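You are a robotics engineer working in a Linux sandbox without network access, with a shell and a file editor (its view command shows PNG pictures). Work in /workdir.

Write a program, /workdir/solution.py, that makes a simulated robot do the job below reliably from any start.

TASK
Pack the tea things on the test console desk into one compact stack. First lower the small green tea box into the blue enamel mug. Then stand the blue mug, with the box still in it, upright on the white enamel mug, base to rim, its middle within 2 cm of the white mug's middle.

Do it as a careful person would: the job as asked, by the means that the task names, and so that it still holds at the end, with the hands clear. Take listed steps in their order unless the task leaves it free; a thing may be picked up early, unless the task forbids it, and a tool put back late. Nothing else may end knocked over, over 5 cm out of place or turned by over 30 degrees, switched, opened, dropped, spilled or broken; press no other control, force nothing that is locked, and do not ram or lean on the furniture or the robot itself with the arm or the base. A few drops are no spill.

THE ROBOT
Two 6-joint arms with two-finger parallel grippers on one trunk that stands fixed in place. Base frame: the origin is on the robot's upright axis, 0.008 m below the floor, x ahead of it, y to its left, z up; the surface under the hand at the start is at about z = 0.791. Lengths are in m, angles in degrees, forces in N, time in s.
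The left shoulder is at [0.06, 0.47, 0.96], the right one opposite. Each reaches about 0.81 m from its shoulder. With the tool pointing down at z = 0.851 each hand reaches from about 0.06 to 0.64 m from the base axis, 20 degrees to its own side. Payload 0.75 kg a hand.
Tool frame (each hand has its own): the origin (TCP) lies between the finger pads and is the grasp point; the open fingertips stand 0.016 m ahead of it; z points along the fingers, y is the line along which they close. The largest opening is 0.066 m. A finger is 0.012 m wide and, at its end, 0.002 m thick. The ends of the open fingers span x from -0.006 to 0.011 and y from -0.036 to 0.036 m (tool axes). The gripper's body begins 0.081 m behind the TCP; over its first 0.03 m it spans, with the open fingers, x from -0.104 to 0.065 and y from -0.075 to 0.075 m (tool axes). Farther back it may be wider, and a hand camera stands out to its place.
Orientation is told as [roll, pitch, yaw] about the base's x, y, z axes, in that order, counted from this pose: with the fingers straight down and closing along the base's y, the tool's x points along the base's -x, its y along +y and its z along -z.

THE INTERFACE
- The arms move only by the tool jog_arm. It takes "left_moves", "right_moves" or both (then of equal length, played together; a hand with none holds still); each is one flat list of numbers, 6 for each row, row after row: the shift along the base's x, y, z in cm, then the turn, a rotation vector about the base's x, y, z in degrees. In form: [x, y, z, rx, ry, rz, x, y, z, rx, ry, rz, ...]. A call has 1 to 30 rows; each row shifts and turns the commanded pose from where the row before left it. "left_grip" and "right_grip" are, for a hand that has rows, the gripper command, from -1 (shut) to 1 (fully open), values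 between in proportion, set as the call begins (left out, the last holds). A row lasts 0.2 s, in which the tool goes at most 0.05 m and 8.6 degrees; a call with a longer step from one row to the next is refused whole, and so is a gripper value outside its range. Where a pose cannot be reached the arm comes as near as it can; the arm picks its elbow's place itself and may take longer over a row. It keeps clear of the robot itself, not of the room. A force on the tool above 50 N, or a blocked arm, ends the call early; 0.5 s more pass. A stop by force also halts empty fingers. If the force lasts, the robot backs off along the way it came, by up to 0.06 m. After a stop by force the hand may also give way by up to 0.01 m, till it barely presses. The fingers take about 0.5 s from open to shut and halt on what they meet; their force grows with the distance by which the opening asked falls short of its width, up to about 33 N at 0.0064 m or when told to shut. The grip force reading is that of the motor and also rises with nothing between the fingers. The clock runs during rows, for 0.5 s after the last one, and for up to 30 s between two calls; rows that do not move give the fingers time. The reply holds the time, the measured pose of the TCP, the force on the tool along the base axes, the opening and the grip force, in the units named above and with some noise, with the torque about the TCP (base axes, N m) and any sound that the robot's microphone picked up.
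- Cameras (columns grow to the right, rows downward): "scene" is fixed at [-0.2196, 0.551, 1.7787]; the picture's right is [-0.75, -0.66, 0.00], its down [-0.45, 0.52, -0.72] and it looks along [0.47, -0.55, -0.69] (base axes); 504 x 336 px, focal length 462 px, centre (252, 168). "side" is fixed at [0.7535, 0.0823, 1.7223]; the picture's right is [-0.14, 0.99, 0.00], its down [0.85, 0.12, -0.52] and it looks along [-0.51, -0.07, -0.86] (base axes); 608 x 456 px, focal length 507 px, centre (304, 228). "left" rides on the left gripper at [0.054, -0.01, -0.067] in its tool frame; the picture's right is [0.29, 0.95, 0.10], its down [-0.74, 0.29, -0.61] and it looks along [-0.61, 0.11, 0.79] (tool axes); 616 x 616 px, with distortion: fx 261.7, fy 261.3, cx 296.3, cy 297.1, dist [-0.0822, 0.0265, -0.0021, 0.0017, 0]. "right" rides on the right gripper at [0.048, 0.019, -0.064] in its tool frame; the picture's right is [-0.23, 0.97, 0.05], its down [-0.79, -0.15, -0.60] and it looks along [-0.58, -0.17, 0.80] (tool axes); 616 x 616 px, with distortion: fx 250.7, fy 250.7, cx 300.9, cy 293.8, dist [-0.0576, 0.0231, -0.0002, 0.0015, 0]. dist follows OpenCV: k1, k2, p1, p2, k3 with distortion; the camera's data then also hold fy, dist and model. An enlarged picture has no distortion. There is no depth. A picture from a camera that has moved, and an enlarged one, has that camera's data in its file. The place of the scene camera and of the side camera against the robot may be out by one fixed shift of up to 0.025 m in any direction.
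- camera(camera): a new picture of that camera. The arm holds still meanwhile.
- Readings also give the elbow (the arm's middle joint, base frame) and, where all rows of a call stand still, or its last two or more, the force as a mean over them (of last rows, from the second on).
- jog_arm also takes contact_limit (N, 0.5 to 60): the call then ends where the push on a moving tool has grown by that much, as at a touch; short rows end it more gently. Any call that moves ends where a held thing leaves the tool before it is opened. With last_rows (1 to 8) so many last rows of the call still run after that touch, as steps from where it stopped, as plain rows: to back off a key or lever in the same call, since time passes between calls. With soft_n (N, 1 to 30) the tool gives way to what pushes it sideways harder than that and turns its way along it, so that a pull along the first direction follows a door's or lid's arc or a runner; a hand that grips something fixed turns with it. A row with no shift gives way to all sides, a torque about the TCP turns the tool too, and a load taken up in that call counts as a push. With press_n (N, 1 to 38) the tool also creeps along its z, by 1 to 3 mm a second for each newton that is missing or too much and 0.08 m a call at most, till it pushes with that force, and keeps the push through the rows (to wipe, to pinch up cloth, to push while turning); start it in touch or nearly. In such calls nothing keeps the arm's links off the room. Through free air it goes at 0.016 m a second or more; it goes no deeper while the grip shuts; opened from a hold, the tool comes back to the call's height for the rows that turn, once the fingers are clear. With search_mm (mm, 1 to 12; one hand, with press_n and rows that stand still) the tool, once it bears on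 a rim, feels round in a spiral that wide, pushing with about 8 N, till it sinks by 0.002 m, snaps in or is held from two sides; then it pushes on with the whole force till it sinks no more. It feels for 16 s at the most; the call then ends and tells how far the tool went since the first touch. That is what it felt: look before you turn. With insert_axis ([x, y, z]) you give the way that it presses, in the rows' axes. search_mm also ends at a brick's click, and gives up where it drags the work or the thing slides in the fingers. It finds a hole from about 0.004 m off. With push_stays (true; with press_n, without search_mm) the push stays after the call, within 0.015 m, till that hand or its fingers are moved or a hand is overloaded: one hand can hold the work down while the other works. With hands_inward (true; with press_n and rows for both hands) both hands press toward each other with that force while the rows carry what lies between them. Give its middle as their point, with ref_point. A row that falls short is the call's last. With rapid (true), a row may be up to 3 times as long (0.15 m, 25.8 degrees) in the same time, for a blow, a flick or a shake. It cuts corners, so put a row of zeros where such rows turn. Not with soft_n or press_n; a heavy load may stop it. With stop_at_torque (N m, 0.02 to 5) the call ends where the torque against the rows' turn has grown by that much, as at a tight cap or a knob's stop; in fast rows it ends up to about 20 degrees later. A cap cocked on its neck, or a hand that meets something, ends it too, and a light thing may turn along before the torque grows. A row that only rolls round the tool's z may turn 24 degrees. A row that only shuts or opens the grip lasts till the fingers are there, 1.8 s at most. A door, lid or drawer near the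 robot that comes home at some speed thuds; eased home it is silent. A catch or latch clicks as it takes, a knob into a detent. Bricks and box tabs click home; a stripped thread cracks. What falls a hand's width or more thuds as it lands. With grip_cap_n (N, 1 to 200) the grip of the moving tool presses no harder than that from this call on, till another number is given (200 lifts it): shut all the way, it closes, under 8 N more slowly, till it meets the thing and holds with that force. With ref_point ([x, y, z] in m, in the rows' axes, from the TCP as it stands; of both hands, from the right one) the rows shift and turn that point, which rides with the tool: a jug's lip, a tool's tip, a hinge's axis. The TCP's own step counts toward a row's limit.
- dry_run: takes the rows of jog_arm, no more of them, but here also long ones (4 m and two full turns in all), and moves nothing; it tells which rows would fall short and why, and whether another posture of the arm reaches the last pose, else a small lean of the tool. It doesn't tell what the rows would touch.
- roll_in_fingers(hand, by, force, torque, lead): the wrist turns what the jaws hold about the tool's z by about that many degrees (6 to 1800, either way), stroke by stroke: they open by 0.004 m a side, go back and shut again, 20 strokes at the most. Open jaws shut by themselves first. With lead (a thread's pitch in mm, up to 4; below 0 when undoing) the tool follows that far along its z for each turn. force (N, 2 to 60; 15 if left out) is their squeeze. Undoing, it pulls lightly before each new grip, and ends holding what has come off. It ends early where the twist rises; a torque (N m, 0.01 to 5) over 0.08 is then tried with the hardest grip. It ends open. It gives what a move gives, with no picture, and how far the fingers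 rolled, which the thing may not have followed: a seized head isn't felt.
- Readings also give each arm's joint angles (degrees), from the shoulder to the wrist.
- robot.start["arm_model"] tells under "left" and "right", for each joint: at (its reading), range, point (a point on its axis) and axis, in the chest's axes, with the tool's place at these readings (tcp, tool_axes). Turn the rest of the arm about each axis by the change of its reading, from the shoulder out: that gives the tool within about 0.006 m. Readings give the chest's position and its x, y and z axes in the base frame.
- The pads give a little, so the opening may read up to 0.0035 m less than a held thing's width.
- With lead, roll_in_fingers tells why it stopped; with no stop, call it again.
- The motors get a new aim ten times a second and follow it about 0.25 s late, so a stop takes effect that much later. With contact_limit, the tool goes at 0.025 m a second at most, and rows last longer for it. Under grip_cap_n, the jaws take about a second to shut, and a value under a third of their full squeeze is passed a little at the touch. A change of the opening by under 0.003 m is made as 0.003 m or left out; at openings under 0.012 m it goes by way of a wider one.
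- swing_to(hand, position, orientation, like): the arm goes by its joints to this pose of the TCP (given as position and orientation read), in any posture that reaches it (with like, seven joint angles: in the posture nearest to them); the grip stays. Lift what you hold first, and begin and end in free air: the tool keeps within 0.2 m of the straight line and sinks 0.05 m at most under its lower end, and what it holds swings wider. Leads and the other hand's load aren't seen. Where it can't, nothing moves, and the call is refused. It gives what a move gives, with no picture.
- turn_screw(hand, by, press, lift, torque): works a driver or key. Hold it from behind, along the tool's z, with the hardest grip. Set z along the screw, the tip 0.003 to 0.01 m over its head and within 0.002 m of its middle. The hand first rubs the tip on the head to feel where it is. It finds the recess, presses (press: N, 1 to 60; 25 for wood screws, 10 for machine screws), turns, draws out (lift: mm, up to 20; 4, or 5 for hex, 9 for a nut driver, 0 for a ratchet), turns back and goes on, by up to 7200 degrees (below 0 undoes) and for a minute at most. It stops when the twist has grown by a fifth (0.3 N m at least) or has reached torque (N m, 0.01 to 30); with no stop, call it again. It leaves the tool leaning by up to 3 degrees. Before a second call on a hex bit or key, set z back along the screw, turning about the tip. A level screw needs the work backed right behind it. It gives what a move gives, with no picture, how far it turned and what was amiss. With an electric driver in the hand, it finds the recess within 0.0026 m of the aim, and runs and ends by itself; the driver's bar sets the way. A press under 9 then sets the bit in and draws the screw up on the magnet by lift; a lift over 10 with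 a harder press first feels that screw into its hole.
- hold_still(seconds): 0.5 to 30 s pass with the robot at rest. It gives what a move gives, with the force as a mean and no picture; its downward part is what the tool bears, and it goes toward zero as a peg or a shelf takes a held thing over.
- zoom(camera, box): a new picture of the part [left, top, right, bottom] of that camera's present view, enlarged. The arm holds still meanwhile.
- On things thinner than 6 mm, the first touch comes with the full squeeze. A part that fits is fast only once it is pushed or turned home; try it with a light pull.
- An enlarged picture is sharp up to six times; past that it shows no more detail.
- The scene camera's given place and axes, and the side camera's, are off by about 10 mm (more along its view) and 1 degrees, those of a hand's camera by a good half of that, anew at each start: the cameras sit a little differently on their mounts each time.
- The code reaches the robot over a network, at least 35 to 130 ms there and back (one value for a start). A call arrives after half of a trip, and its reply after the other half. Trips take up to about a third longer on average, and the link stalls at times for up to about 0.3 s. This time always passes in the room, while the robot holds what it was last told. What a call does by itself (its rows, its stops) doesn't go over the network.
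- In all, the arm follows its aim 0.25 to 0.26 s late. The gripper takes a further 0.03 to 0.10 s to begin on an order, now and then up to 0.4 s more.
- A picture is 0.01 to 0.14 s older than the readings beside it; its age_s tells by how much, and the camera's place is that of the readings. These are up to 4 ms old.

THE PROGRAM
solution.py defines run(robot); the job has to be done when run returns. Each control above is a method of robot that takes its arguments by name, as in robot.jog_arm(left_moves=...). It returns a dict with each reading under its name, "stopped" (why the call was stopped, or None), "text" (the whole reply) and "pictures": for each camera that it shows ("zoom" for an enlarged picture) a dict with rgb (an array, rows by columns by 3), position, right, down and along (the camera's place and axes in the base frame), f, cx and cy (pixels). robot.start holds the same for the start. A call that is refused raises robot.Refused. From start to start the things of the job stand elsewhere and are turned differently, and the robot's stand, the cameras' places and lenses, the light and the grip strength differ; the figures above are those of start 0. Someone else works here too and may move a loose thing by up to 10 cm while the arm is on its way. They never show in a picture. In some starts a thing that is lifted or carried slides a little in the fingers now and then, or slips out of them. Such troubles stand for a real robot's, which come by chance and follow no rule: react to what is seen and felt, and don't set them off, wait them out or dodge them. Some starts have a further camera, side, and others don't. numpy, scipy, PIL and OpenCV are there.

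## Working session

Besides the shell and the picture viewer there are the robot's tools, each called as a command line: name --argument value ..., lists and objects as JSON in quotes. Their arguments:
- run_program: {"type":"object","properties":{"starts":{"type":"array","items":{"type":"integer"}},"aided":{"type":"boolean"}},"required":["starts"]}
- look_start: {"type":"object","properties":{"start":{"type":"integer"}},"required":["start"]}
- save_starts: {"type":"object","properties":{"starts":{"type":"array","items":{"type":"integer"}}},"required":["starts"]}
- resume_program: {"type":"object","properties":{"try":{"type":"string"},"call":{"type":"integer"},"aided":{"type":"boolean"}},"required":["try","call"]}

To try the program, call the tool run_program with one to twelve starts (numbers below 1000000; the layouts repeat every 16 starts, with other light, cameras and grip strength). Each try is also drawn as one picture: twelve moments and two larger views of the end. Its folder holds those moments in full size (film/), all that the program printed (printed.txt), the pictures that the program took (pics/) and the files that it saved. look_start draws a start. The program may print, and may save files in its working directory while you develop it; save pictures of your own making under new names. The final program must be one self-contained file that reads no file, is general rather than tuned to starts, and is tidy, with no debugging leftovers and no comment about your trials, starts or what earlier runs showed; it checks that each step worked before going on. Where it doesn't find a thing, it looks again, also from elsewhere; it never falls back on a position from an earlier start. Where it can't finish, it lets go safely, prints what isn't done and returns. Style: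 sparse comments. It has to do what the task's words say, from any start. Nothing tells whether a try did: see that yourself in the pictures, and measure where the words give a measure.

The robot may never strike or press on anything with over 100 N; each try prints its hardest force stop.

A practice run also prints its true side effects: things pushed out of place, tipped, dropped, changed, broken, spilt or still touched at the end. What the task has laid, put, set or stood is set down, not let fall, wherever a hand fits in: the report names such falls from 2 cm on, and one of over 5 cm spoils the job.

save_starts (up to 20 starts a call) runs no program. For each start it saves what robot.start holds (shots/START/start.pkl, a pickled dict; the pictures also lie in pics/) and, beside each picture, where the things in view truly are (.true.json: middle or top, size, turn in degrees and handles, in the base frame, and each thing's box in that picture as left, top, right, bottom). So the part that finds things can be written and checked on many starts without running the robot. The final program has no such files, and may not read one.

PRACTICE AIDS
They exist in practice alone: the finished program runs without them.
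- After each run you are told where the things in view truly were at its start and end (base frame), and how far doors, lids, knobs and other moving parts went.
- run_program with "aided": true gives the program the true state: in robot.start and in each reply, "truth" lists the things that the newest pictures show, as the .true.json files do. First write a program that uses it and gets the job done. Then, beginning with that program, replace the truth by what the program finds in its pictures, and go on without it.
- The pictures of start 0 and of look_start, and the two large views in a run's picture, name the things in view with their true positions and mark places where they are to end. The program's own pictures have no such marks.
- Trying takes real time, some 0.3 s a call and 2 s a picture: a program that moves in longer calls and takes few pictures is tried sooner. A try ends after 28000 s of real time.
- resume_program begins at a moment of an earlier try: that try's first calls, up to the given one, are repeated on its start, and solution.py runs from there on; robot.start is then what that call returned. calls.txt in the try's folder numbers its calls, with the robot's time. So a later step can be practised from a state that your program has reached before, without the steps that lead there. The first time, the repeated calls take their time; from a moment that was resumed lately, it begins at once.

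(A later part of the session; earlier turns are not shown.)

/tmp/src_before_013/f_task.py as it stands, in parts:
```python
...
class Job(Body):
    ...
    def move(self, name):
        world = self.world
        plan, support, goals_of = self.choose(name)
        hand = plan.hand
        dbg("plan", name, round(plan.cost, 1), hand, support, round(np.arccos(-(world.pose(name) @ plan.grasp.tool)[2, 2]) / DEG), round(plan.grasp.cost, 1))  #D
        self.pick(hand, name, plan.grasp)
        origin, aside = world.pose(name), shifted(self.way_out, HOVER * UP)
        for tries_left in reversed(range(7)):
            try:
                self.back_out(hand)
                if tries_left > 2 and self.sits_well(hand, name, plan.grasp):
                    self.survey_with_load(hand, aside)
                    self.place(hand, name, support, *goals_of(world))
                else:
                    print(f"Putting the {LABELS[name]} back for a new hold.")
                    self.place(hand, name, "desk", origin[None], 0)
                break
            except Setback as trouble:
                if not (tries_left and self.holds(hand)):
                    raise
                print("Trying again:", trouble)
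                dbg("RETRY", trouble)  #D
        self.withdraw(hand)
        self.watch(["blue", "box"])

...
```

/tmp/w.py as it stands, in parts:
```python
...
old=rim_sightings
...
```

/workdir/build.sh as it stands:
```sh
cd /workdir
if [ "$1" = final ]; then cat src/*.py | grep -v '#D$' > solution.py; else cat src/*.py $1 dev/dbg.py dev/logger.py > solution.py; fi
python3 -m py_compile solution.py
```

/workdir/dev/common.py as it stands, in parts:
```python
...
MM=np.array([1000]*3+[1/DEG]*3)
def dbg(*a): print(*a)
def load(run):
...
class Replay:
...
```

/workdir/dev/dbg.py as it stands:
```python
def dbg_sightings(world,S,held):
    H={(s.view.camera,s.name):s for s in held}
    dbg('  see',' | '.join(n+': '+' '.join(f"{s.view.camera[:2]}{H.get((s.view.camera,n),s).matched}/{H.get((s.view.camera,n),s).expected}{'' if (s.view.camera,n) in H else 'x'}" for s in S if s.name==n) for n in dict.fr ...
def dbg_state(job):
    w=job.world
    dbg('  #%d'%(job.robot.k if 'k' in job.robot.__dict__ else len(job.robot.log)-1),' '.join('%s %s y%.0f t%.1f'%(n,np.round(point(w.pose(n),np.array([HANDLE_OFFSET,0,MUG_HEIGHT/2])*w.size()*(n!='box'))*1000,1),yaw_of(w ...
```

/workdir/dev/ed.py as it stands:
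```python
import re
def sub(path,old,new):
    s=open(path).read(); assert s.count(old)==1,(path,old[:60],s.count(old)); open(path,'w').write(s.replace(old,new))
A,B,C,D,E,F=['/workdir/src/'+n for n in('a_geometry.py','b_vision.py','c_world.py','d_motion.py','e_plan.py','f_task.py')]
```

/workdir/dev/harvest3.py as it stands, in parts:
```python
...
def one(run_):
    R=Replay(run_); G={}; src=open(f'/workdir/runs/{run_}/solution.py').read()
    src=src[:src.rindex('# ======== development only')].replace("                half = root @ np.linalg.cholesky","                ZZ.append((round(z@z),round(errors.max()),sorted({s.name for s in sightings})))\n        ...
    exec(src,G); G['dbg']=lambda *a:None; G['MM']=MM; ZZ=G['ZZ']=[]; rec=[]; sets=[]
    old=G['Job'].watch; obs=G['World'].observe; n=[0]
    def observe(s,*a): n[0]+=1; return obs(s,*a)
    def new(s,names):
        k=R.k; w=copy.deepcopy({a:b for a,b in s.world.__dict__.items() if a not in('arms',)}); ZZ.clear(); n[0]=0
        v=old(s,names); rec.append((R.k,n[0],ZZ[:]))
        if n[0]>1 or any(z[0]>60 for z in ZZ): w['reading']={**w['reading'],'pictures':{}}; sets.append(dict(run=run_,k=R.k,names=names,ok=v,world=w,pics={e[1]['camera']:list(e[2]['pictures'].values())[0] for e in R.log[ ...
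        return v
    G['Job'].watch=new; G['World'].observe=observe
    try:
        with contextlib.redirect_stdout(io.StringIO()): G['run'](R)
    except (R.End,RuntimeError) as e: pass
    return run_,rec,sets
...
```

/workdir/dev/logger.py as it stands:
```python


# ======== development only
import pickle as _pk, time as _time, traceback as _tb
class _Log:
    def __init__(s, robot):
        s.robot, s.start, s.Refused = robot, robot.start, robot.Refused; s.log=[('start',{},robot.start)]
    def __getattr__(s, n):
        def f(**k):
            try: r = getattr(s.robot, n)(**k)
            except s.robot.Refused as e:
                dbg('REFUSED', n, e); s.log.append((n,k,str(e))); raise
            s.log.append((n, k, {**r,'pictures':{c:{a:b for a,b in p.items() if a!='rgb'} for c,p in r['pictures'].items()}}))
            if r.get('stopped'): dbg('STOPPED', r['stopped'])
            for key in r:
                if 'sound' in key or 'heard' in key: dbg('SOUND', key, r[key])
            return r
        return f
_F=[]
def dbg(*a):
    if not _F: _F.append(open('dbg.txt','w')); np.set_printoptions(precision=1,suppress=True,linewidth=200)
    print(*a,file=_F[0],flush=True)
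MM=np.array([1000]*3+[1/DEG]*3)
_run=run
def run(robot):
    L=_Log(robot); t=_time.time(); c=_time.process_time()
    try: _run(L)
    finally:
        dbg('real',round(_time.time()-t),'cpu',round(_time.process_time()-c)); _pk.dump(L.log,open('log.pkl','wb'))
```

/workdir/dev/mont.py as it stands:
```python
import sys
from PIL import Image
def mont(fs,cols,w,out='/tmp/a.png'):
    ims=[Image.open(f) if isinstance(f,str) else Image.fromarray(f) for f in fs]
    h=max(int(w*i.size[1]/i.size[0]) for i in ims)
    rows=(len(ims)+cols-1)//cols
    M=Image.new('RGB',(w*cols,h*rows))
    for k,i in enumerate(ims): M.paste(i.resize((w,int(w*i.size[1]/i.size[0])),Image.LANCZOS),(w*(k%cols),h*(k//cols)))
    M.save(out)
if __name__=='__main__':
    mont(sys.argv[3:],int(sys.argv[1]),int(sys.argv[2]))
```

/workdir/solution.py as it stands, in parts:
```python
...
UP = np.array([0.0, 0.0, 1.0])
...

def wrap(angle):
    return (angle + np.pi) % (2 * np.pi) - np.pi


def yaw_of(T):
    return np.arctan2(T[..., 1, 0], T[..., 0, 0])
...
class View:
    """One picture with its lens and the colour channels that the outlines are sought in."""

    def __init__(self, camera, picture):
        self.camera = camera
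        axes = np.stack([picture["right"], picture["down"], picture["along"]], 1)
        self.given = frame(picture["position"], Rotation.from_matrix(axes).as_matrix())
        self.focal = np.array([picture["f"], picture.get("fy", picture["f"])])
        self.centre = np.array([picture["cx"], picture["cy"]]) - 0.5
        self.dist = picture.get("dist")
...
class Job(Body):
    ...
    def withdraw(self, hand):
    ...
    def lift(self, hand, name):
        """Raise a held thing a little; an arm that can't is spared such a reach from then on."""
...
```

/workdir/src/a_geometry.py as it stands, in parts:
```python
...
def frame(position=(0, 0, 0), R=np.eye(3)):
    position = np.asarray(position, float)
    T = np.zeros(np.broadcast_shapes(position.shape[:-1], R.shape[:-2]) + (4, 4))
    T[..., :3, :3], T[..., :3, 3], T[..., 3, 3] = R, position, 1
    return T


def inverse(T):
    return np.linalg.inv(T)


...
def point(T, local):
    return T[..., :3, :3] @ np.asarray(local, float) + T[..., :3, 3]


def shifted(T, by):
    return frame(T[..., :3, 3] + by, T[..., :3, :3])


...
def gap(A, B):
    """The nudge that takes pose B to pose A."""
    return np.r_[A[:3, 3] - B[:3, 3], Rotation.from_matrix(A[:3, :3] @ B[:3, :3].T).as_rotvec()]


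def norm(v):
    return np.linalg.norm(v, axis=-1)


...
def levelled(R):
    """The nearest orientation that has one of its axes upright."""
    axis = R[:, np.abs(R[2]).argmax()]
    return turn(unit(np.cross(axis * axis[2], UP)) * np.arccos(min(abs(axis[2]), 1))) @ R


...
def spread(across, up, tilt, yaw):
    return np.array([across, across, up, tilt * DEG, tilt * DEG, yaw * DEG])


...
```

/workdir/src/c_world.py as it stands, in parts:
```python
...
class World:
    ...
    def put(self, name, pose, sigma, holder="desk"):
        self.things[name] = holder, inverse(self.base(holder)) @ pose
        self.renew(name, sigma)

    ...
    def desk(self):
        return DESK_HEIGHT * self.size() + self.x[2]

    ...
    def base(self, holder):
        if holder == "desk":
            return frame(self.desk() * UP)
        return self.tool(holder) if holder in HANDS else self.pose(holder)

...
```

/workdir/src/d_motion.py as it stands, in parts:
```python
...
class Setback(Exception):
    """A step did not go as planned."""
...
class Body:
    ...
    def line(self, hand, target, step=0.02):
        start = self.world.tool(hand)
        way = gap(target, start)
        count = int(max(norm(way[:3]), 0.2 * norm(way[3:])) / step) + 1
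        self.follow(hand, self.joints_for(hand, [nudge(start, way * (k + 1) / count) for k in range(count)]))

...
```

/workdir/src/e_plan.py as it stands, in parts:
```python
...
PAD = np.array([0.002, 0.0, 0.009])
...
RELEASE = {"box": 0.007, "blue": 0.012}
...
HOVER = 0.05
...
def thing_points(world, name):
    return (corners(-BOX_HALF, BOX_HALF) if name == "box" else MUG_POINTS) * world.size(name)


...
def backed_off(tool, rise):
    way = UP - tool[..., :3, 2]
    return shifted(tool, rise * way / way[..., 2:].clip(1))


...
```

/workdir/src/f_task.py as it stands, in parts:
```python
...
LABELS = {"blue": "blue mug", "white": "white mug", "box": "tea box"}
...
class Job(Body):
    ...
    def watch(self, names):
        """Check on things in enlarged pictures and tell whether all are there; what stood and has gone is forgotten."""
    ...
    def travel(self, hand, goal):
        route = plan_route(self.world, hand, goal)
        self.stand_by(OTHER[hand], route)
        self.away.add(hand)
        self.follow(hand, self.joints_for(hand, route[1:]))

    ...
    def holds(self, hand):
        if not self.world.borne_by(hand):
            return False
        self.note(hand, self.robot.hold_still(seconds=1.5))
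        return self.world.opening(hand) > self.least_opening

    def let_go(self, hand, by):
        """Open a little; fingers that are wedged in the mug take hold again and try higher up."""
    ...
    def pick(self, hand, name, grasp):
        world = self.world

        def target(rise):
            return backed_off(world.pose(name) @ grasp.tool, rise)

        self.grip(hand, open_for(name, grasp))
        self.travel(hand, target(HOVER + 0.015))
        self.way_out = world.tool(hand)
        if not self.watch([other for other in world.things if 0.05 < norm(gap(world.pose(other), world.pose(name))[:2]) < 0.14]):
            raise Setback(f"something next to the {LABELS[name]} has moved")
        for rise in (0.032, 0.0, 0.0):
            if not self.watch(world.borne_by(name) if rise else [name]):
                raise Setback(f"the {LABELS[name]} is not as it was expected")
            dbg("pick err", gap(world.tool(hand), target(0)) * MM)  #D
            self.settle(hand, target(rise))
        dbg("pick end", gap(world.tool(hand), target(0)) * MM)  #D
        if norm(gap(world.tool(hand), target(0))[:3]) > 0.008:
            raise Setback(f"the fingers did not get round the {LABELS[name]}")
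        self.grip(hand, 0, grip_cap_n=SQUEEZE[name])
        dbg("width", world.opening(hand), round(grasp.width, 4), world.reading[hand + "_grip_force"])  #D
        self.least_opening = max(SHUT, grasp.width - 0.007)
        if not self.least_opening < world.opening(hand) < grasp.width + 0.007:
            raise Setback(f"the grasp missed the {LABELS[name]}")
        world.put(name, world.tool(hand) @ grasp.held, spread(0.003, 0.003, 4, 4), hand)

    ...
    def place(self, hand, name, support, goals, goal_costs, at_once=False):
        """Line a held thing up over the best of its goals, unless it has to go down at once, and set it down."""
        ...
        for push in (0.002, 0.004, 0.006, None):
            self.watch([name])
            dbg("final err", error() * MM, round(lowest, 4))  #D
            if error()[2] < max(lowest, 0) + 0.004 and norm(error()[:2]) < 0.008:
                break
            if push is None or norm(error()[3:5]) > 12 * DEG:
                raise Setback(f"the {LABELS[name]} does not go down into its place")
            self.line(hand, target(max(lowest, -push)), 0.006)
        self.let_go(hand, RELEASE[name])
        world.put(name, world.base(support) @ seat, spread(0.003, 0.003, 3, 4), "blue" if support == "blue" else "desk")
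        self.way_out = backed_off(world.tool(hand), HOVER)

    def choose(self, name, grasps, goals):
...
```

View /tmp/a.png

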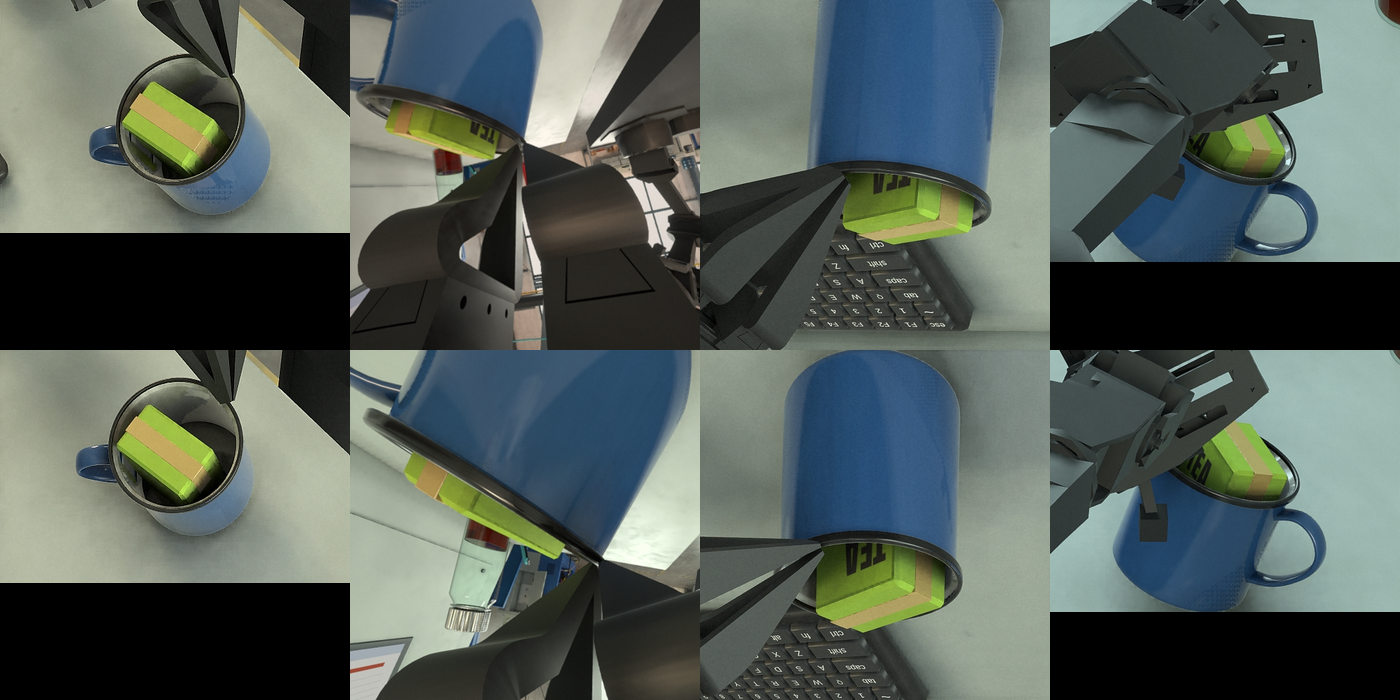

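```bash
cd /workdir && export OMP_NUM_THREADS=1; cp /tmp/src_bak23/f_task.py src/f_task.py; python3 - <<'E'
exec(open('/workdir/dev/ed.py').read())
sub(F,'''        self.let_go(hand, RELEASE[name])
        world.put(name, world.base(support) @ seat, spread(0.003, 0.003, 3, 4), "blue" if support == "blue" else "desk")
        self.way_out = backed_off(world.tool(hand), HOVER)
''','''        self.release(hand, name, world.base(support) @ seat, "blue" if support == "blue" else "desk")

    def put_back(self, hand, name, over):
        """A loosely held thing may swing, so it is lowered till it touches the desk and rocked level about that point."""
        world = self.world
        if not self.holds(hand):
            raise Setback(f"the {LABELS[name]} has slipped out")
        if norm(gap(world.tool(hand), over)[:2]) > 0.02:
            self.travel(hand, over)
            self.watch([name])
        pose, tool, points = world.pose(name), world.tool(hand), thing_points(world, name)
        lowest, pad = points[(points @ pose[2, :3]).argmin()], point(inverse(pose) @ tool, PAD)
        for R in (pose[:3, :3], levelled(pose[:3, :3])):
            rest = frame(np.r_[point(pose, lowest)[:2], world.desk()] - R @ lowest, R)
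            self.line(hand, shifted(tool, point(rest, pad) - point(pose, pad)), 0.006)
        self.release(hand, name, rest, "desk")

    def release(self, hand, name, pose, holder):
        self.let_go(hand, RELEASE[name])
        self.world.put(name, pose, spread(0.003, 0.003, 3, 4), holder)
        self.way_out = backed_off(self.world.tool(hand), HOVER)
''')
sub(F,'''self.place(hand, name, "desk", origin[None], 0)''','''self.put_back(hand, name, aside)''')
E
cat dev/upto.py; ls dev; sed -n 118,127p runs/024_start241/calls.txt | cut -c1-140
```

```text
# helper: world of a run at a call number (replays the run's own program)
exec(open('/workdir/dev/common.py').read())
def upto(run_,call):
    cache=f'/tmp/upto_{run_}_{call}.pkl'
    if not os.path.exists(cache):
        G={}
        src=open(glob.glob(f'/workdir/runs/{run_}')[0]+'/solution.py').read()
        exec(src[:src.rindex('# ======== development only')],G)
        G['dbg']=lambda *a:None; G['MM']=MM
        R=Replay(run_); R.log=R.log[:call+1]; jobs=[]
        init=G['Job'].__init__
        def new(s,r): jobs.append(s); init(s,r)
        G['Job'].__init__=new
        try: G['run'](R)
        except (R.End,RuntimeError) as e: print('end',e)
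        pickle.dump({k:v for k,v in jobs[0].world.__dict__.items() if k!='arms'},open(cache,'wb'))
    return world_of(pickle.load(open(cache,'rb')))
bench.py
calls.py
carve.py
cases
common.py
dbg.py
ed.py
err.pkl
err1.py
err2.py
err3.py
err4.py
exp1.py
fing.py
fing2.py
fing3.py
fing4.py
flasksim.py
force.py
g8.py
harvest.py
harvest2.py
harvest3.py
kin0.py
lag.py
lag2.py
layouts.pkl
layoutsim.py
lifts.py
logger.py
lyingsim.py
mont.py
panelsim.py
pics.py
plansim.py
refind.py
regain.py
replay.py
rings.py
rings2.py
rings3.py
routedbg.py
routes_eval.py
routes_make.py
scen_drop.py
scen_move.py
searchsim.py
sets
shape.py
slips.py
torq.py
upto.py
watches.pkl
118 139.7 s jog_arm
119 140.9 s jog_arm
120 143.1 s jog_arm
121 144.7 s jog_arm
122 144.8 s zoom
123 145.0 s camera
124 145.2 s zoom
125 145.3 s zoom
126 148.7 s jog_arm
127 149.9 s jog_arm
```

```bash
cd /workdir && export OMP_NUM_THREADS=1; cat > dev/resume_make.py <<'E'
# resume_make.py run call hand name : state of a run just after the lift -> dev/scen_resume.py
exec(open('/workdir/dev/common.py').read())
import base64,zlib
run_,call,hand,name=sys.argv[1],int(sys.argv[2]),sys.argv[3],sys.argv[4]
G={}; src=open(f'/workdir/runs/{run_}/solution.py').read()
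exec(src[:src.rindex('# ======== development only')],G); G['dbg']=lambda *a:None; G['MM']=MM
R=Replay(run_); R.log=R.log[:call+1]; jobs=[]; init=G['Job'].__init__
def new(s,r): jobs.append(s); init(s,r)
G['Job'].__init__=new
try: G['run'](R)
except R.End as e: print('end',e)
j=jobs[0]
st=dict(world={k:v for k,v in j.world.__dict__.items() if k not in('arms','reading')},arms={h:a.__dict__ for h,a in j.world.arms.items()},
        whole={c:{k:v for k,v in w.__dict__.items() if k!='channels'} for c,w in j.whole.items()},job={k:v for k,v in j.__dict__.items() if k not in('world','whole','robot')})
open('/workdir/dev/scen_resume.py','w').write(f'''

import base64,zlib,pickle
def run(robot):
    st=pickle.loads(zlib.decompress(base64.b64decode({base64.b64encode(zlib.compress(pickle.dumps(st)))!r})))
    def make(c,d):
        o=c.__new__(c); o.__dict__.update(d); return o
    j=make(Job,st['job']); j.robot=robot; j.world=make(World,st['world']); j.world.reading=robot.start
    j.world.arms={{h:make(Arm,d) for h,d in st['arms'].items()}}; j.whole={{c:make(View,d) for c,d in st['whole'].items()}}
    j.watch([{name!r}]); old=j.release
    def release(*a): j.watch([{name!r}]); dbg('BEFORE RELEASE'); old(*a)
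    j.release=release
    j.put_back({hand!r},{name!r},shifted(j.way_out,HOVER*UP)); del j.release
    j.withdraw({hand!r}); print(j.watch(['blue','box']))
''')
E
python3 dev/resume_make.py 024_start241 121 right blue && ./build.sh dev/scen_resume.py
```

```text
end (122, 'zoom')
```

resume_program --try "024_start241" --call 121 --aided true

```text
start 241: the program crashed; ended at 145 s after 4 calls; force stops 0; side effects: mug is still touched; picture: runs/025_start241/film.png
truly, at the start (base frame, m): small tea box middle [0.56, 0.061, 0.85], turned -93.0 degrees; enamel mug middle [0.406, 0.116, 0.848], turned -49.0 degrees; enamel mug middle [0.344, -0.174, 0.848], turned -79.0 degrees; lid middle [0.591, 0.322, 0.989], turned -116.0 degrees; glass tea flask middle [0.591, 0.322, 0.903], turned -116.0 degrees; keyboard middle [0.537, -0.234, 0.818], turned -94.0 degrees; test console line selector middle [0.638, -0.298, 0.935], turned to 60.0 degrees (shut 0.0, open 120.0)
truly, at the end (base frame, m): small tea box middle [0.391, 0.116, 0.861], turned -82.0 degrees; enamel mug middle [0.391, 0.105, 0.853], turned -42.0 degrees; enamel mug middle [0.344, -0.174, 0.848], turned -79.0 degrees; glass tea flask middle [0.591, 0.322, 0.903], turned -116.0 degrees; lid middle [0.591, 0.322, 0.989], turned -116.0 degrees; keyboard middle [0.537, -0.234, 0.818], turned -94.0 degrees
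truly, parts that move: test console line selector turns from 0 (shut) to 120 (open) degrees: 60 at the start, 60 to 60 on the way, 60 at the end; test console log button slides from 0 (shut) to 4 (open) mm: -0 at the start, -0 to -0 on the way, -0 at the end
Traceback (most recent call last):
  File "solution.py", line 1776, in run
    try: _run(L)
         ~~~~^^^
  File "solution.py", line 1742, in run
    j.put_back('right','blue',shifted(j.way_out,HOVER*UP)); del j.release
                              ~~~~~~~^^^^^^^^^^^^^^^^^^^^
  File "solution.py", line 76, in shifted
    return frame(T[..., :3, 3] + by, T[..., :3, :3])
                 ~^^^^^^^^^^^^
TypeError: 'NoneType' object is not subscriptable
```

```bash
cd /workdir && export OMP_NUM_THREADS=1; sed -i 's/shifted(j.way_out,HOVER\*UP)/shifted(j.world.tool({hand!r}),HOVER*UP)/' dev/resume_make.py; python3 dev/resume_make.py 024_start241 121 right blue && ./build.sh dev/scen_resume.py; grep -n "j.put_back" solution.py
```

```text
end (122, 'zoom')
1742:    j.put_back('right','blue',shifted(j.world.tool('right'),HOVER*UP)); del j.release
```

resume_program --try "024_start241" --call 121 --aided true

```text
start 241: the program ran to its end; ended at 170 s after 20 calls; force stops 0; side effects: none; picture: runs/026_start241/film.png
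truly, at the start (base frame, m): small tea box middle [0.56, 0.061, 0.85], turned -93.0 degrees; enamel mug middle [0.406, 0.116, 0.848], turned -49.0 degrees; enamel mug middle [0.344, -0.174, 0.848], turned -79.0 degrees; lid middle [0.591, 0.322, 0.989], turned -116.0 degrees; glass tea flask middle [0.591, 0.322, 0.903], turned -116.0 degrees; keyboard middle [0.537, -0.234, 0.818], turned -94.0 degrees; test console line selector middle [0.638, -0.298, 0.935], turned to 60.0 degrees (shut 0.0, open 120.0)
truly, at the end (base frame, m): 
truly, parts that move: test console line selector turns from 0 (shut) to 120 (open) degrees: 60 at the start, 60 to 60 on the way, 60 at the end
True
```

```bash
cd /workdir && grep -v "^  see" runs/026_start241/dbg.txt | cut -c1-120; python3 - <<'E'
import pickle
for k,(n,A,r) in enumerate(pickle.load(open('runs/026_start241/log.pkl','rb'))):
    if n in('jog_arm','hold_still'): print(k,n,r['right_position'],r['right_contact_force'],r['right_gripper_width'],r.get('heard'))
E
```

```text
  #4 blue [383.7 101.9 851.2] y-59 t23.3 box [379.8 116.4 863.3] y80 t23.7 white [ 342.6 -173.9  844.4] y-78 t0.0 s1.018
  #11 blue [367.3 106.  844.5] y-43 t1.5 box [355.9 118.5 853.8] y94 t2.0 white [ 342.7 -174.1  844.5] y-78 t0.0 s1.018
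BEFORE RELEASE
route right 1 [ 42.  44.  49.  57.  78.  89. 101. 114. 126. 137. 147. 155. 160. 162.]
  #20 blue [367.9 106.7 844.8] y-40 t0.7 box [358.3 118.4 853.7] y98 t0.5 white [ 342.5 -174.1  844.6] y-78 t0.0 s1.018
real 73 cpu 4
5 hold_still [0.3624, 0.1056, 0.9302] [11.0, 14.8, -5.3] 0.0032 None
6 jog_arm [0.3625, 0.1052, 0.9302] [4.1, 6.4, -7.0] 0.0032 None
7 jog_arm [0.3227, 0.1096, 0.9073] [14.1, 20.5, -4.2] 0.0042 None
12 jog_arm [0.3203, 0.1108, 0.908] [13.5, 21.4, -4.7] 0.0164 None
13 jog_arm [0.3156, 0.0918, 0.9603] [11.0, 19.2, -2.6] 0.0164 None
14 jog_arm [0.3156, 0.0918, 0.9603] [10.8, 18.1, -3.5] 0.0164 None
15 jog_arm [0.2171, -0.3104, 1.0732] [5.1, 9.9, 6.5] 0.0164 None
16 jog_arm [0.2162, -0.311, 1.0722] [4.5, 8.0, 8.2] 0.0661 None
```

```bash
cd /workdir && export OMP_NUM_THREADS=1; python3 - <<'E'
exec(open('/workdir/dev/ed.py').read())
s=open(F).read()
a,b=s.index('    def put_back('),s.index('    def release(')
s=s[:a]+'''    def put_back(self, hand, name, origin, over):
        """A loosely held thing may swing, so it is lowered till it touches the desk and rocked level about that point."""
        world = self.world
        if not self.holds(hand):
            raise Setback(f"the {LABELS[name]} has slipped out")
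        if norm(gap(world.tool(hand), over)[:2]) > 0.02:
            self.travel(hand, over)
            self.watch([name])
        pose, tool, points = world.pose(name), world.tool(hand), thing_points(world, name)
        lowest, pad = points[(points @ pose[2, :3]).argmin()], point(inverse(pose) @ tool, PAD)
        hanging, standing = (each[:3, :3] @ (pad - lowest) for each in (pose, origin))
        touching = np.r_[point(origin, pad)[:2], world.desk() + hanging[2]]
        for stop in (touching, touching - hanging + standing, point(origin, pad)):
            self.line(hand, shifted(tool, stop - point(tool, PAD)), 0.006)
        self.release(hand, name, origin, "desk")

'''+s[b:]
open(F,'w').write(s.replace('self.put_back(hand, name, aside)','self.put_back(hand, name, origin, aside)'))
p='/workdir/dev/resume_make.py'; s=open(p).read()
if 'ORIGIN' not in s:
    s=s.replace("try: G['run'](R)","lift=G['Job'].lift\ndef l2(s,h,n): s.ORIGIN=s.world.pose(n); lift(s,h,n)\nG['Job'].lift=l2\ntry: G['run'](R)").replace("{name!r},shifted(","{name!r},j.ORIGIN,shifted(")
    open(p,'w').write(s)
E
python3 dev/resume_make.py 024_start241 121 right blue && ./build.sh dev/scen_resume.py; grep -n "put_back" solution.py
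```

```text
end (122, 'zoom')
1640:    def put_back(self, hand, name, origin, over):
1692:                    self.put_back(hand, name, origin, aside)
1743:    j.put_back('right','blue',j.ORIGIN,shifted(j.world.tool('right'),HOVER*UP)); del j.release
```

resume_program --try "024_start241" --call 121 --aided true

```text
start 241: the program ran to its end; ended at 172 s after 21 calls; force stops 0; side effects: none; picture: runs/027_start241/film.png
truly, at the start (base frame, m): small tea box middle [0.56, 0.061, 0.85], turned -93.0 degrees; enamel mug middle [0.406, 0.116, 0.848], turned -49.0 degrees; enamel mug middle [0.344, -0.174, 0.848], turned -79.0 degrees; lid middle [0.591, 0.322, 0.989], turned -116.0 degrees; glass tea flask middle [0.591, 0.322, 0.903], turned -116.0 degrees; keyboard middle [0.537, -0.234, 0.818], turned -94.0 degrees; test console line selector middle [0.638, -0.298, 0.935], turned to 60.0 degrees (shut 0.0, open 120.0)
truly, at the end (base frame, m): 
truly, parts that move: test console line selector turns from 0 (shut) to 120 (open) degrees: 60 at the start, 60 to 60 on the way, 60 at the end
False
```

```bash
cd /workdir && cat runs/027_start241/dbg.txt | cut -c1-120; python3 - <<'E'
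import pickle
for k,(n,A,r) in enumerate(pickle.load(open('runs/027_start241/log.pkl','rb'))):
    if n in('jog_arm','hold_still'): print(k,n,r['right_position'],r['right_contact_force'],r['right_gripper_width'],r.get('heard'))
    if k in(12,21): print([(t['name'],t['centre'],t['yaw']) for t in r['truth'] if 'mug' in t['name'] or 'tea box' in t['name']])
E
ls runs/027_start241/pics/*.png | tail -9; python3 - <<'E'
import sys,glob; sys.path.insert(0,'/workdir/dev')
from mont import mont
mont(sorted(glob.glob('/workdir/runs/027_start241/pics/*.png'))[-8:],4,320)
E
```

```text
  see blue: sc36/88x ri18/38x le23/72x si0/34x
  see blue: sc97/103 ri57/66 le62/67 si38/43
  #4 blue [385.  103.2 851.1] y-54 t23.5 box [379.9 116.9 863.7] y85 t23.9 white [ 342.6 -173.9  844.4] y-78 t0.0 s1.018
  see blue: sc85/90 ri54/62 le62/67 si48/51
  #12 blue [366.2 122.2 850.7] y-53 t23.2 box [360.8 136.2 862.9] y86 t23.7 white [ 342.3 -174.   844.3] y-78 t0.0 s1.01
BEFORE RELEASE
route right 1 [ 38.  42.  49.  58.  83.  97. 110. 122. 134. 144. 153. 159. 162. 162.]
  see blue: sc16/129x ri0/6x le10/109x si8/89x | box: sc30/92x ri0/0x le0/50x si0/55x
  see blue: sc14/135x ri0/6x le10/114x si19/45x
  see box: sc30/95x ri0/0x le0/63x si0/55x
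LOST ['blue', 'box']
  #21 white [ 342.3 -174.   844.3] y-78 t0.0 s1.018
real 73 cpu 4
5 hold_still [0.3624, 0.1056, 0.9302] [11.0, 14.8, -5.3] 0.0032 None
6 jog_arm [0.3583, 0.1155, 0.9337] [-13.5, -22.1, -1.0] 0.0024 None
7 jog_arm [0.3086, 0.1199, 0.9089] [11.5, 18.8, -2.0] 0.0038 None
8 jog_arm [0.3441, 0.1279, 0.9307] [-14.5, -14.1, 8.7] 0.0021 None
[('small tea box', [0.372, 0.132, 0.861], -83.0), ('enamel mug', [0.373, 0.12, 0.855], -44.0), ('enamel mug', [0.344, -0.174, 0.848], -79.0)]
13 jog_arm [0.351, 0.1228, 0.9166] [1.8, 6.1, 7.2] 0.0143 None
14 jog_arm [0.353, 0.0987, 0.9593] [13.4, 19.8, -2.9] 0.014 None
15 jog_arm [0.3499, 0.1001, 0.9625] [3.6, 3.7, -6.7] 0.014 None
16 jog_arm [0.2168, -0.3083, 1.0747] [9.2, 5.5, 5.9] 0.014 None
17 jog_arm [0.2159, -0.3086, 1.0743] [2.7, 6.3, 3.9] 0.0661 None
[]
runs/027_start241/pics/146_zoom.png
runs/027_start241/pics/152_zoom.png
runs/027_start241/pics/153_zoom.png
runs/027_start241/pics/154_zoom.png
runs/027_start241/pics/155_zoom.png
runs/027_start241/pics/163_zoom.png
runs/027_start241/pics/164_zoom.png
runs/027_start241/pics/165_zoom.png
runs/027_start241/pics/166_zoom.png
```

View /tmp/a.png

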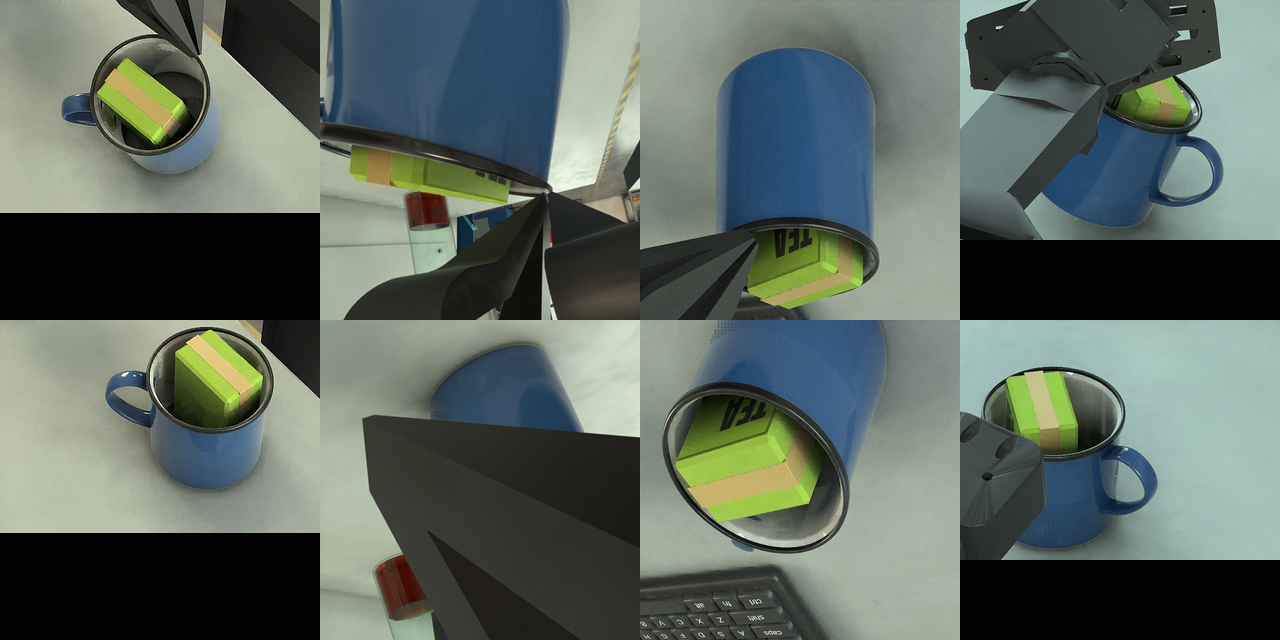

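```bash
cd /workdir && export OMP_NUM_THREADS=1; python3 - <<'E'
exec(open('/workdir/dev/ed.py').read())
s=open(F).read(); o=open('/workdir/runs/026_start241/solution.py').read()
s=s[:s.index('    def put_back(')]+o[o.index('    def put_back('):o.index('    def release(')]+s[s.index('    def release('):]
open(F,'w').write(s.replace('self.put_back(hand, name, origin, aside)','self.put_back(hand, name, aside)'))
p='/workdir/dev/resume_make.py'; s=open(p).read(); open(p,'w').write(s.replace("j.ORIGIN,",""))
import pickle
for r in('023_start238','023_start239','022_start221'):
    log=pickle.load(open(f'runs/{r}/log.pkl','rb')); k=[k for k,(n,A,r) in enumerate(log) if A.get('grip_cap_n')==200][0]
    while log[k+1][0]=='jog_arm': k+=1
    print(r,k)
E
sed -n '/    def put_back/,/    def release/p' src/f_task.py
```

```text
023_start238 124
023_start239 108
022_start221 124
    def put_back(self, hand, name, over):
        """A loosely held thing may swing, so it is lowered till it touches the desk and rocked level about that point."""
        world = self.world
        if not self.holds(hand):
            raise Setback(f"the {LABELS[name]} has slipped out")
        if norm(gap(world.tool(hand), over)[:2]) > 0.02:
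            self.travel(hand, over)
            self.watch([name])
        pose, tool, points = world.pose(name), world.tool(hand), thing_points(world, name)
        lowest, pad = points[(points @ pose[2, :3]).argmin()], point(inverse(pose) @ tool, PAD)
        for R in (pose[:3, :3], levelled(pose[:3, :3])):
            rest = frame(np.r_[point(pose, lowest)[:2], world.desk()] - R @ lowest, R)
            self.line(hand, shifted(tool, point(rest, pad) - point(pose, pad)), 0.006)
        self.release(hand, name, rest, "desk")

    def release(self, hand, name, pose, holder):
```

```bash
cd /workdir && export OMP_NUM_THREADS=1; python3 dev/resume_make.py 022_start221 124 right blue && ./build.sh dev/scen_resume.py; grep -n "j.put_back" solution.py
```

```text
end (125, 'zoom')
1742:    j.put_back('right','blue',shifted(j.world.tool('right'),HOVER*UP)); del j.release
```

resume_program --try "022_start221" --call 124 --aided true

```text
start 221: the program ran to its end; ended at 165 s after 20 calls; force stops 0; side effects: none; picture: runs/028_start221/film.png
truly, at the start (base frame, m): small tea box middle [0.419, 0.131, 0.738], turned 103.0 degrees; enamel mug middle [0.418, -0.063, 0.735], turned 3.0 degrees; enamel mug middle [0.614, -0.26, 0.735], turned -58.0 degrees; lid middle [0.365, 0.214, 0.859], turned -59.0 degrees; glass tea flask middle [0.365, 0.214, 0.784], turned -59.0 degrees; keyboard middle [0.704, -0.122, 0.71], turned -42.0 degrees
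truly, at the end (base frame, m): small tea box middle [0.41, -0.081, 0.741], turned -140.0 degrees; enamel mug middle [0.428, -0.085, 0.735], turned 6.0 degrees; enamel mug middle [0.614, -0.26, 0.735], turned -58.0 degrees; lid middle [0.365, 0.214, 0.859], turned -59.0 degrees; glass tea flask middle [0.365, 0.214, 0.784], turned -59.0 degrees
True
```

```bash
cd /workdir && export OMP_NUM_THREADS=1; grep -v "^  see" runs/028_start221/dbg.txt | cut -c1-110; python3 dev/resume_make.py 023_start239 108 left blue && ./build.sh dev/scen_resume.py; grep -n "j.put_back" solution.py
```

```text
  #4 blue [416.9 -76.7 747.4] y4 t15.6 box [402.2 -74.5 753.6] y34 t15.7 white [ 611.7 -262.1  732.9] y-60 t0.
  #11 blue [430.9 -90.4 734.7] y2 t11.6 box [416.5 -88.3 741.6] y32 t11.7 white [ 611.7 -262.4  732.7] y-60 t0
BEFORE RELEASE
route right 1 [ 29.  40.  58.  81. 108. 121. 123. 138. 164. 185. 202. 213. 218. 214.]
  #20 blue [425.5 -86.1 731.6] y10 t0.5 box [409.5 -85.1 740.3] y40 t0.2 white [ 610.9 -261.9  732.3] y-60 t0.
real 39 cpu 3
end (109, 'zoom')
1742:    j.put_back('left','blue',shifted(j.world.tool('left'),HOVER*UP)); del j.release
```

resume_program --try "023_start239" --call 108 --aided true

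```text
start 239: the program ran to its end; ended at 141 s after 19 calls; force stops 0; side effects: none; picture: runs/029_start239/film.png
truly, at the start (base frame, m): small tea box middle [0.434, 0.141, 0.748], turned -2.0 degrees; enamel mug middle [0.338, 0.186, 0.745], turned -44.0 degrees; enamel mug middle [0.298, -0.045, 0.745], turned -163.0 degrees; lid middle [0.424, 0.349, 0.866], turned -66.0 degrees; glass tea flask middle [0.424, 0.349, 0.792], turned -66.0 degrees; keyboard middle [0.473, -0.168, 0.721], turned -84.0 degrees; test console line selector middle [0.56, -0.276, 0.822], turned to 60.0 degrees (shut 0.0, open 120.0); test console log button middle [0.567, -0.37, 0.812], slid to -0.0 (shut 0.0, open 0.004)
truly, at the end (base frame, m): small tea box middle [0.318, 0.171, 0.751], turned -2.0 degrees; enamel mug middle [0.329, 0.157, 0.745], turned -39.0 degrees; enamel mug middle [0.298, -0.045, 0.745], turned -163.0 degrees; lid middle [0.424, 0.349, 0.866], turned -66.0 degrees; glass tea flask middle [0.424, 0.349, 0.792], turned -66.0 degrees
truly, parts that move: test console line selector turns from 0 (shut) to 120 (open) degrees: 60 at the start, 60 to 60 on the way, 60 at the end; test console log button slides from 0 (shut) to 4 (open) mm: -0 at the start, -0 to -0 on the way, -0 at the end; test console print button slides from 0 (shut) to 4 (open) mm: -0 at the start, -0 to -0 on the way, -0 at the end
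True
```

```bash
cd /workdir && export OMP_NUM_THREADS=1; grep -v "^  see" runs/029_start239/dbg.txt | cut -c1-60; ./build.sh final && wc -l solution.py && grep -n -i -E "dbg|#D|pickle|open\(|truth|MM\b|start [0-9]|trial run|layout" solution.py; python3 - <<'E'
import ast,builtins,re,collections
src=open('/workdir/solution.py').read(); t=ast.parse(src)
defs=set(); uses=collections.Counter()
for n in ast.walk(t):
    if isinstance(n,(ast.FunctionDef,ast.ClassDef)): defs.add(n.name)
    elif isinstance(n,ast.Name):
        if isinstance(n.ctx,ast.Load): uses[n.id]+=1
        else: defs.add(n.id)
    elif isinstance(n,ast.Attribute) and isinstance(n.ctx,ast.Load): uses['.'+n.attr]+=1
    elif isinstance(n,ast.arg): defs.add(n.arg)
    elif isinstance(n,ast.alias): defs.add(n.asname or n.name)
    elif isinstance(n,ast.ExceptHandler) and n.name: defs.add(n.name)
print('unused',[d for d in defs if not uses[d] and not uses['.'+d]])
print('undefined',[u for u in uses if uses[u] and u[0]!='.' and u not in defs and not hasattr(builtins,u)])
print('longest',max(map(len,src.splitlines())))
print([l.strip() for l in src.splitlines() if l.strip().startswith('#') and '---' not in l])
E
sed -n '/    def move/,$p' solution.py
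```

```text
  #4 blue [330.7 174.8 753.8] y-39 t18.9 box [319.5 187.  75
  #11 blue [328.4 157.  744.5] y-40 t2.6 box [316.7 167.2 75
BEFORE RELEASE
route left 1 [ 34.  40.  52.  68.  71.  73.  97. 123. 138. 1
  #19 blue [329.3 159.6 742.3] y-33 t0.7 box [317.1 170.4 75
real 58 cpu 4
1710 solution.py
unused ['wrap', '_', 'run']
undefined []
longest 134
['# Proportions of the things at size 1; the size itself is measured.', '# The far side of a rim shows best by its inner edge, the near side by its outer edge.', '# The last column lets colour edges lie a little outside or inside the true outline.', '# A finder puts the thing into the world at one likely pose after another, and yields at each.', "# tool: the tool in the thing's axes before it shuts; held: the thing in the tool's axes after it.", "# Someone may have moved a mug, so the way is best kept above the mugs' height."]
    def move(self, name):
        world, (support, grasps_of, goals_of) = self.world, STEPS[name]
        grasps, goals = grasps_of(world), goals_of(world)
        (_, hand, grasp, _), stops = self.choose(name, grasps, goals)
        self.pick(hand, name, grasp)
        origin = world.pose(name)
        self.lift(hand, name)
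        aside = shifted(self.way_out, HOVER * UP)
        for tries_left in reversed(range(7)):
            try:
                self.back_out(hand)
                if tries_left < 3:
                    print(f"Putting the {LABELS[name]} down for a new hold.")
                    self.place(hand, name, "desk", *desk_goals(world, self.pictures(), name, origin, grasps, *goals))
                elif not self.sits_well(hand, name, grasp):
                    print(f"The {LABELS[name]} has slid in the fingers and is put back.")
                    self.put_back(hand, name, aside)
                elif stops:
                    self.place(hand, name, "desk", *stops)
                else:
                    self.survey_with_load(hand, aside)
                    self.place(hand, name, support, *goals_of(world))
                break
            except Setback as trouble:
                if not (tries_left and self.holds(hand)):
                    raise
                print("Trying again:", trouble)
                world.loosen(support, spread(0.003, 0, 0, 0))
        self.withdraw(hand)
        self.watch(["blue", "box"])

    def work(self):
        stalls = 0
        for tries_left in reversed(range(16)):
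            try:
                for hand in sorted(self.away):
                    self.free(hand)
                if stalls > 2:
                    return
                self.survey()
                if box_in_mug(self.world) and stacked(self.world) or tries_left < 2 or self.halts > 14:
                    return
                self.move("blue" if box_in_mug(self.world) else "box")
            except (Setback, self.robot.Refused, ValueError, cv2.error) as trouble:
                print("Starting over:", trouble)
                stalls += not self.away


def run(robot):
    job = Job(robot)
    job.work()
    for done, result in ((box_in_mug, "the tea box is in the blue mug"), (stacked, "the blue mug stands on the white mug")):
        print("Done:" if done(job.world) else "Not done:", result)
```

```bash
cd /workdir && python3 - <<'E'
exec(open('/workdir/dev/ed.py').read())
if 'def wrap' in open(A).read():
    sub(A,'''def wrap(angle):
    return (angle + np.pi) % (2 * np.pi) - np.pi


''','')
    sub(F,'''    for done, result in ((box_in_mug, "the tea box is in the blue mug"), (stacked, "the blue mug stands on the white mug")):
        print("Done:" if done(job.world) else "Not done:", result)''','''    for done, step in ((box_in_mug, "lowering the tea box into the blue mug"), (stacked, "standing the blue mug on the white mug")):
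        print("Done:" if done(job.world) else "Not done:", step)''')
E
./build.sh final && cp solution.py /tmp/final_v2.py && grep -c -E "wrap|dbg" solution.py; tail -5 solution.py
```

```text
1
def run(robot):
    job = Job(robot)
    job.work()
    for done, step in ((box_in_mug, "lowering the tea box into the blue mug"), (stacked, "standing the blue mug on the white mug")):
        print("Done:" if done(job.world) else "Not done:", step)
```

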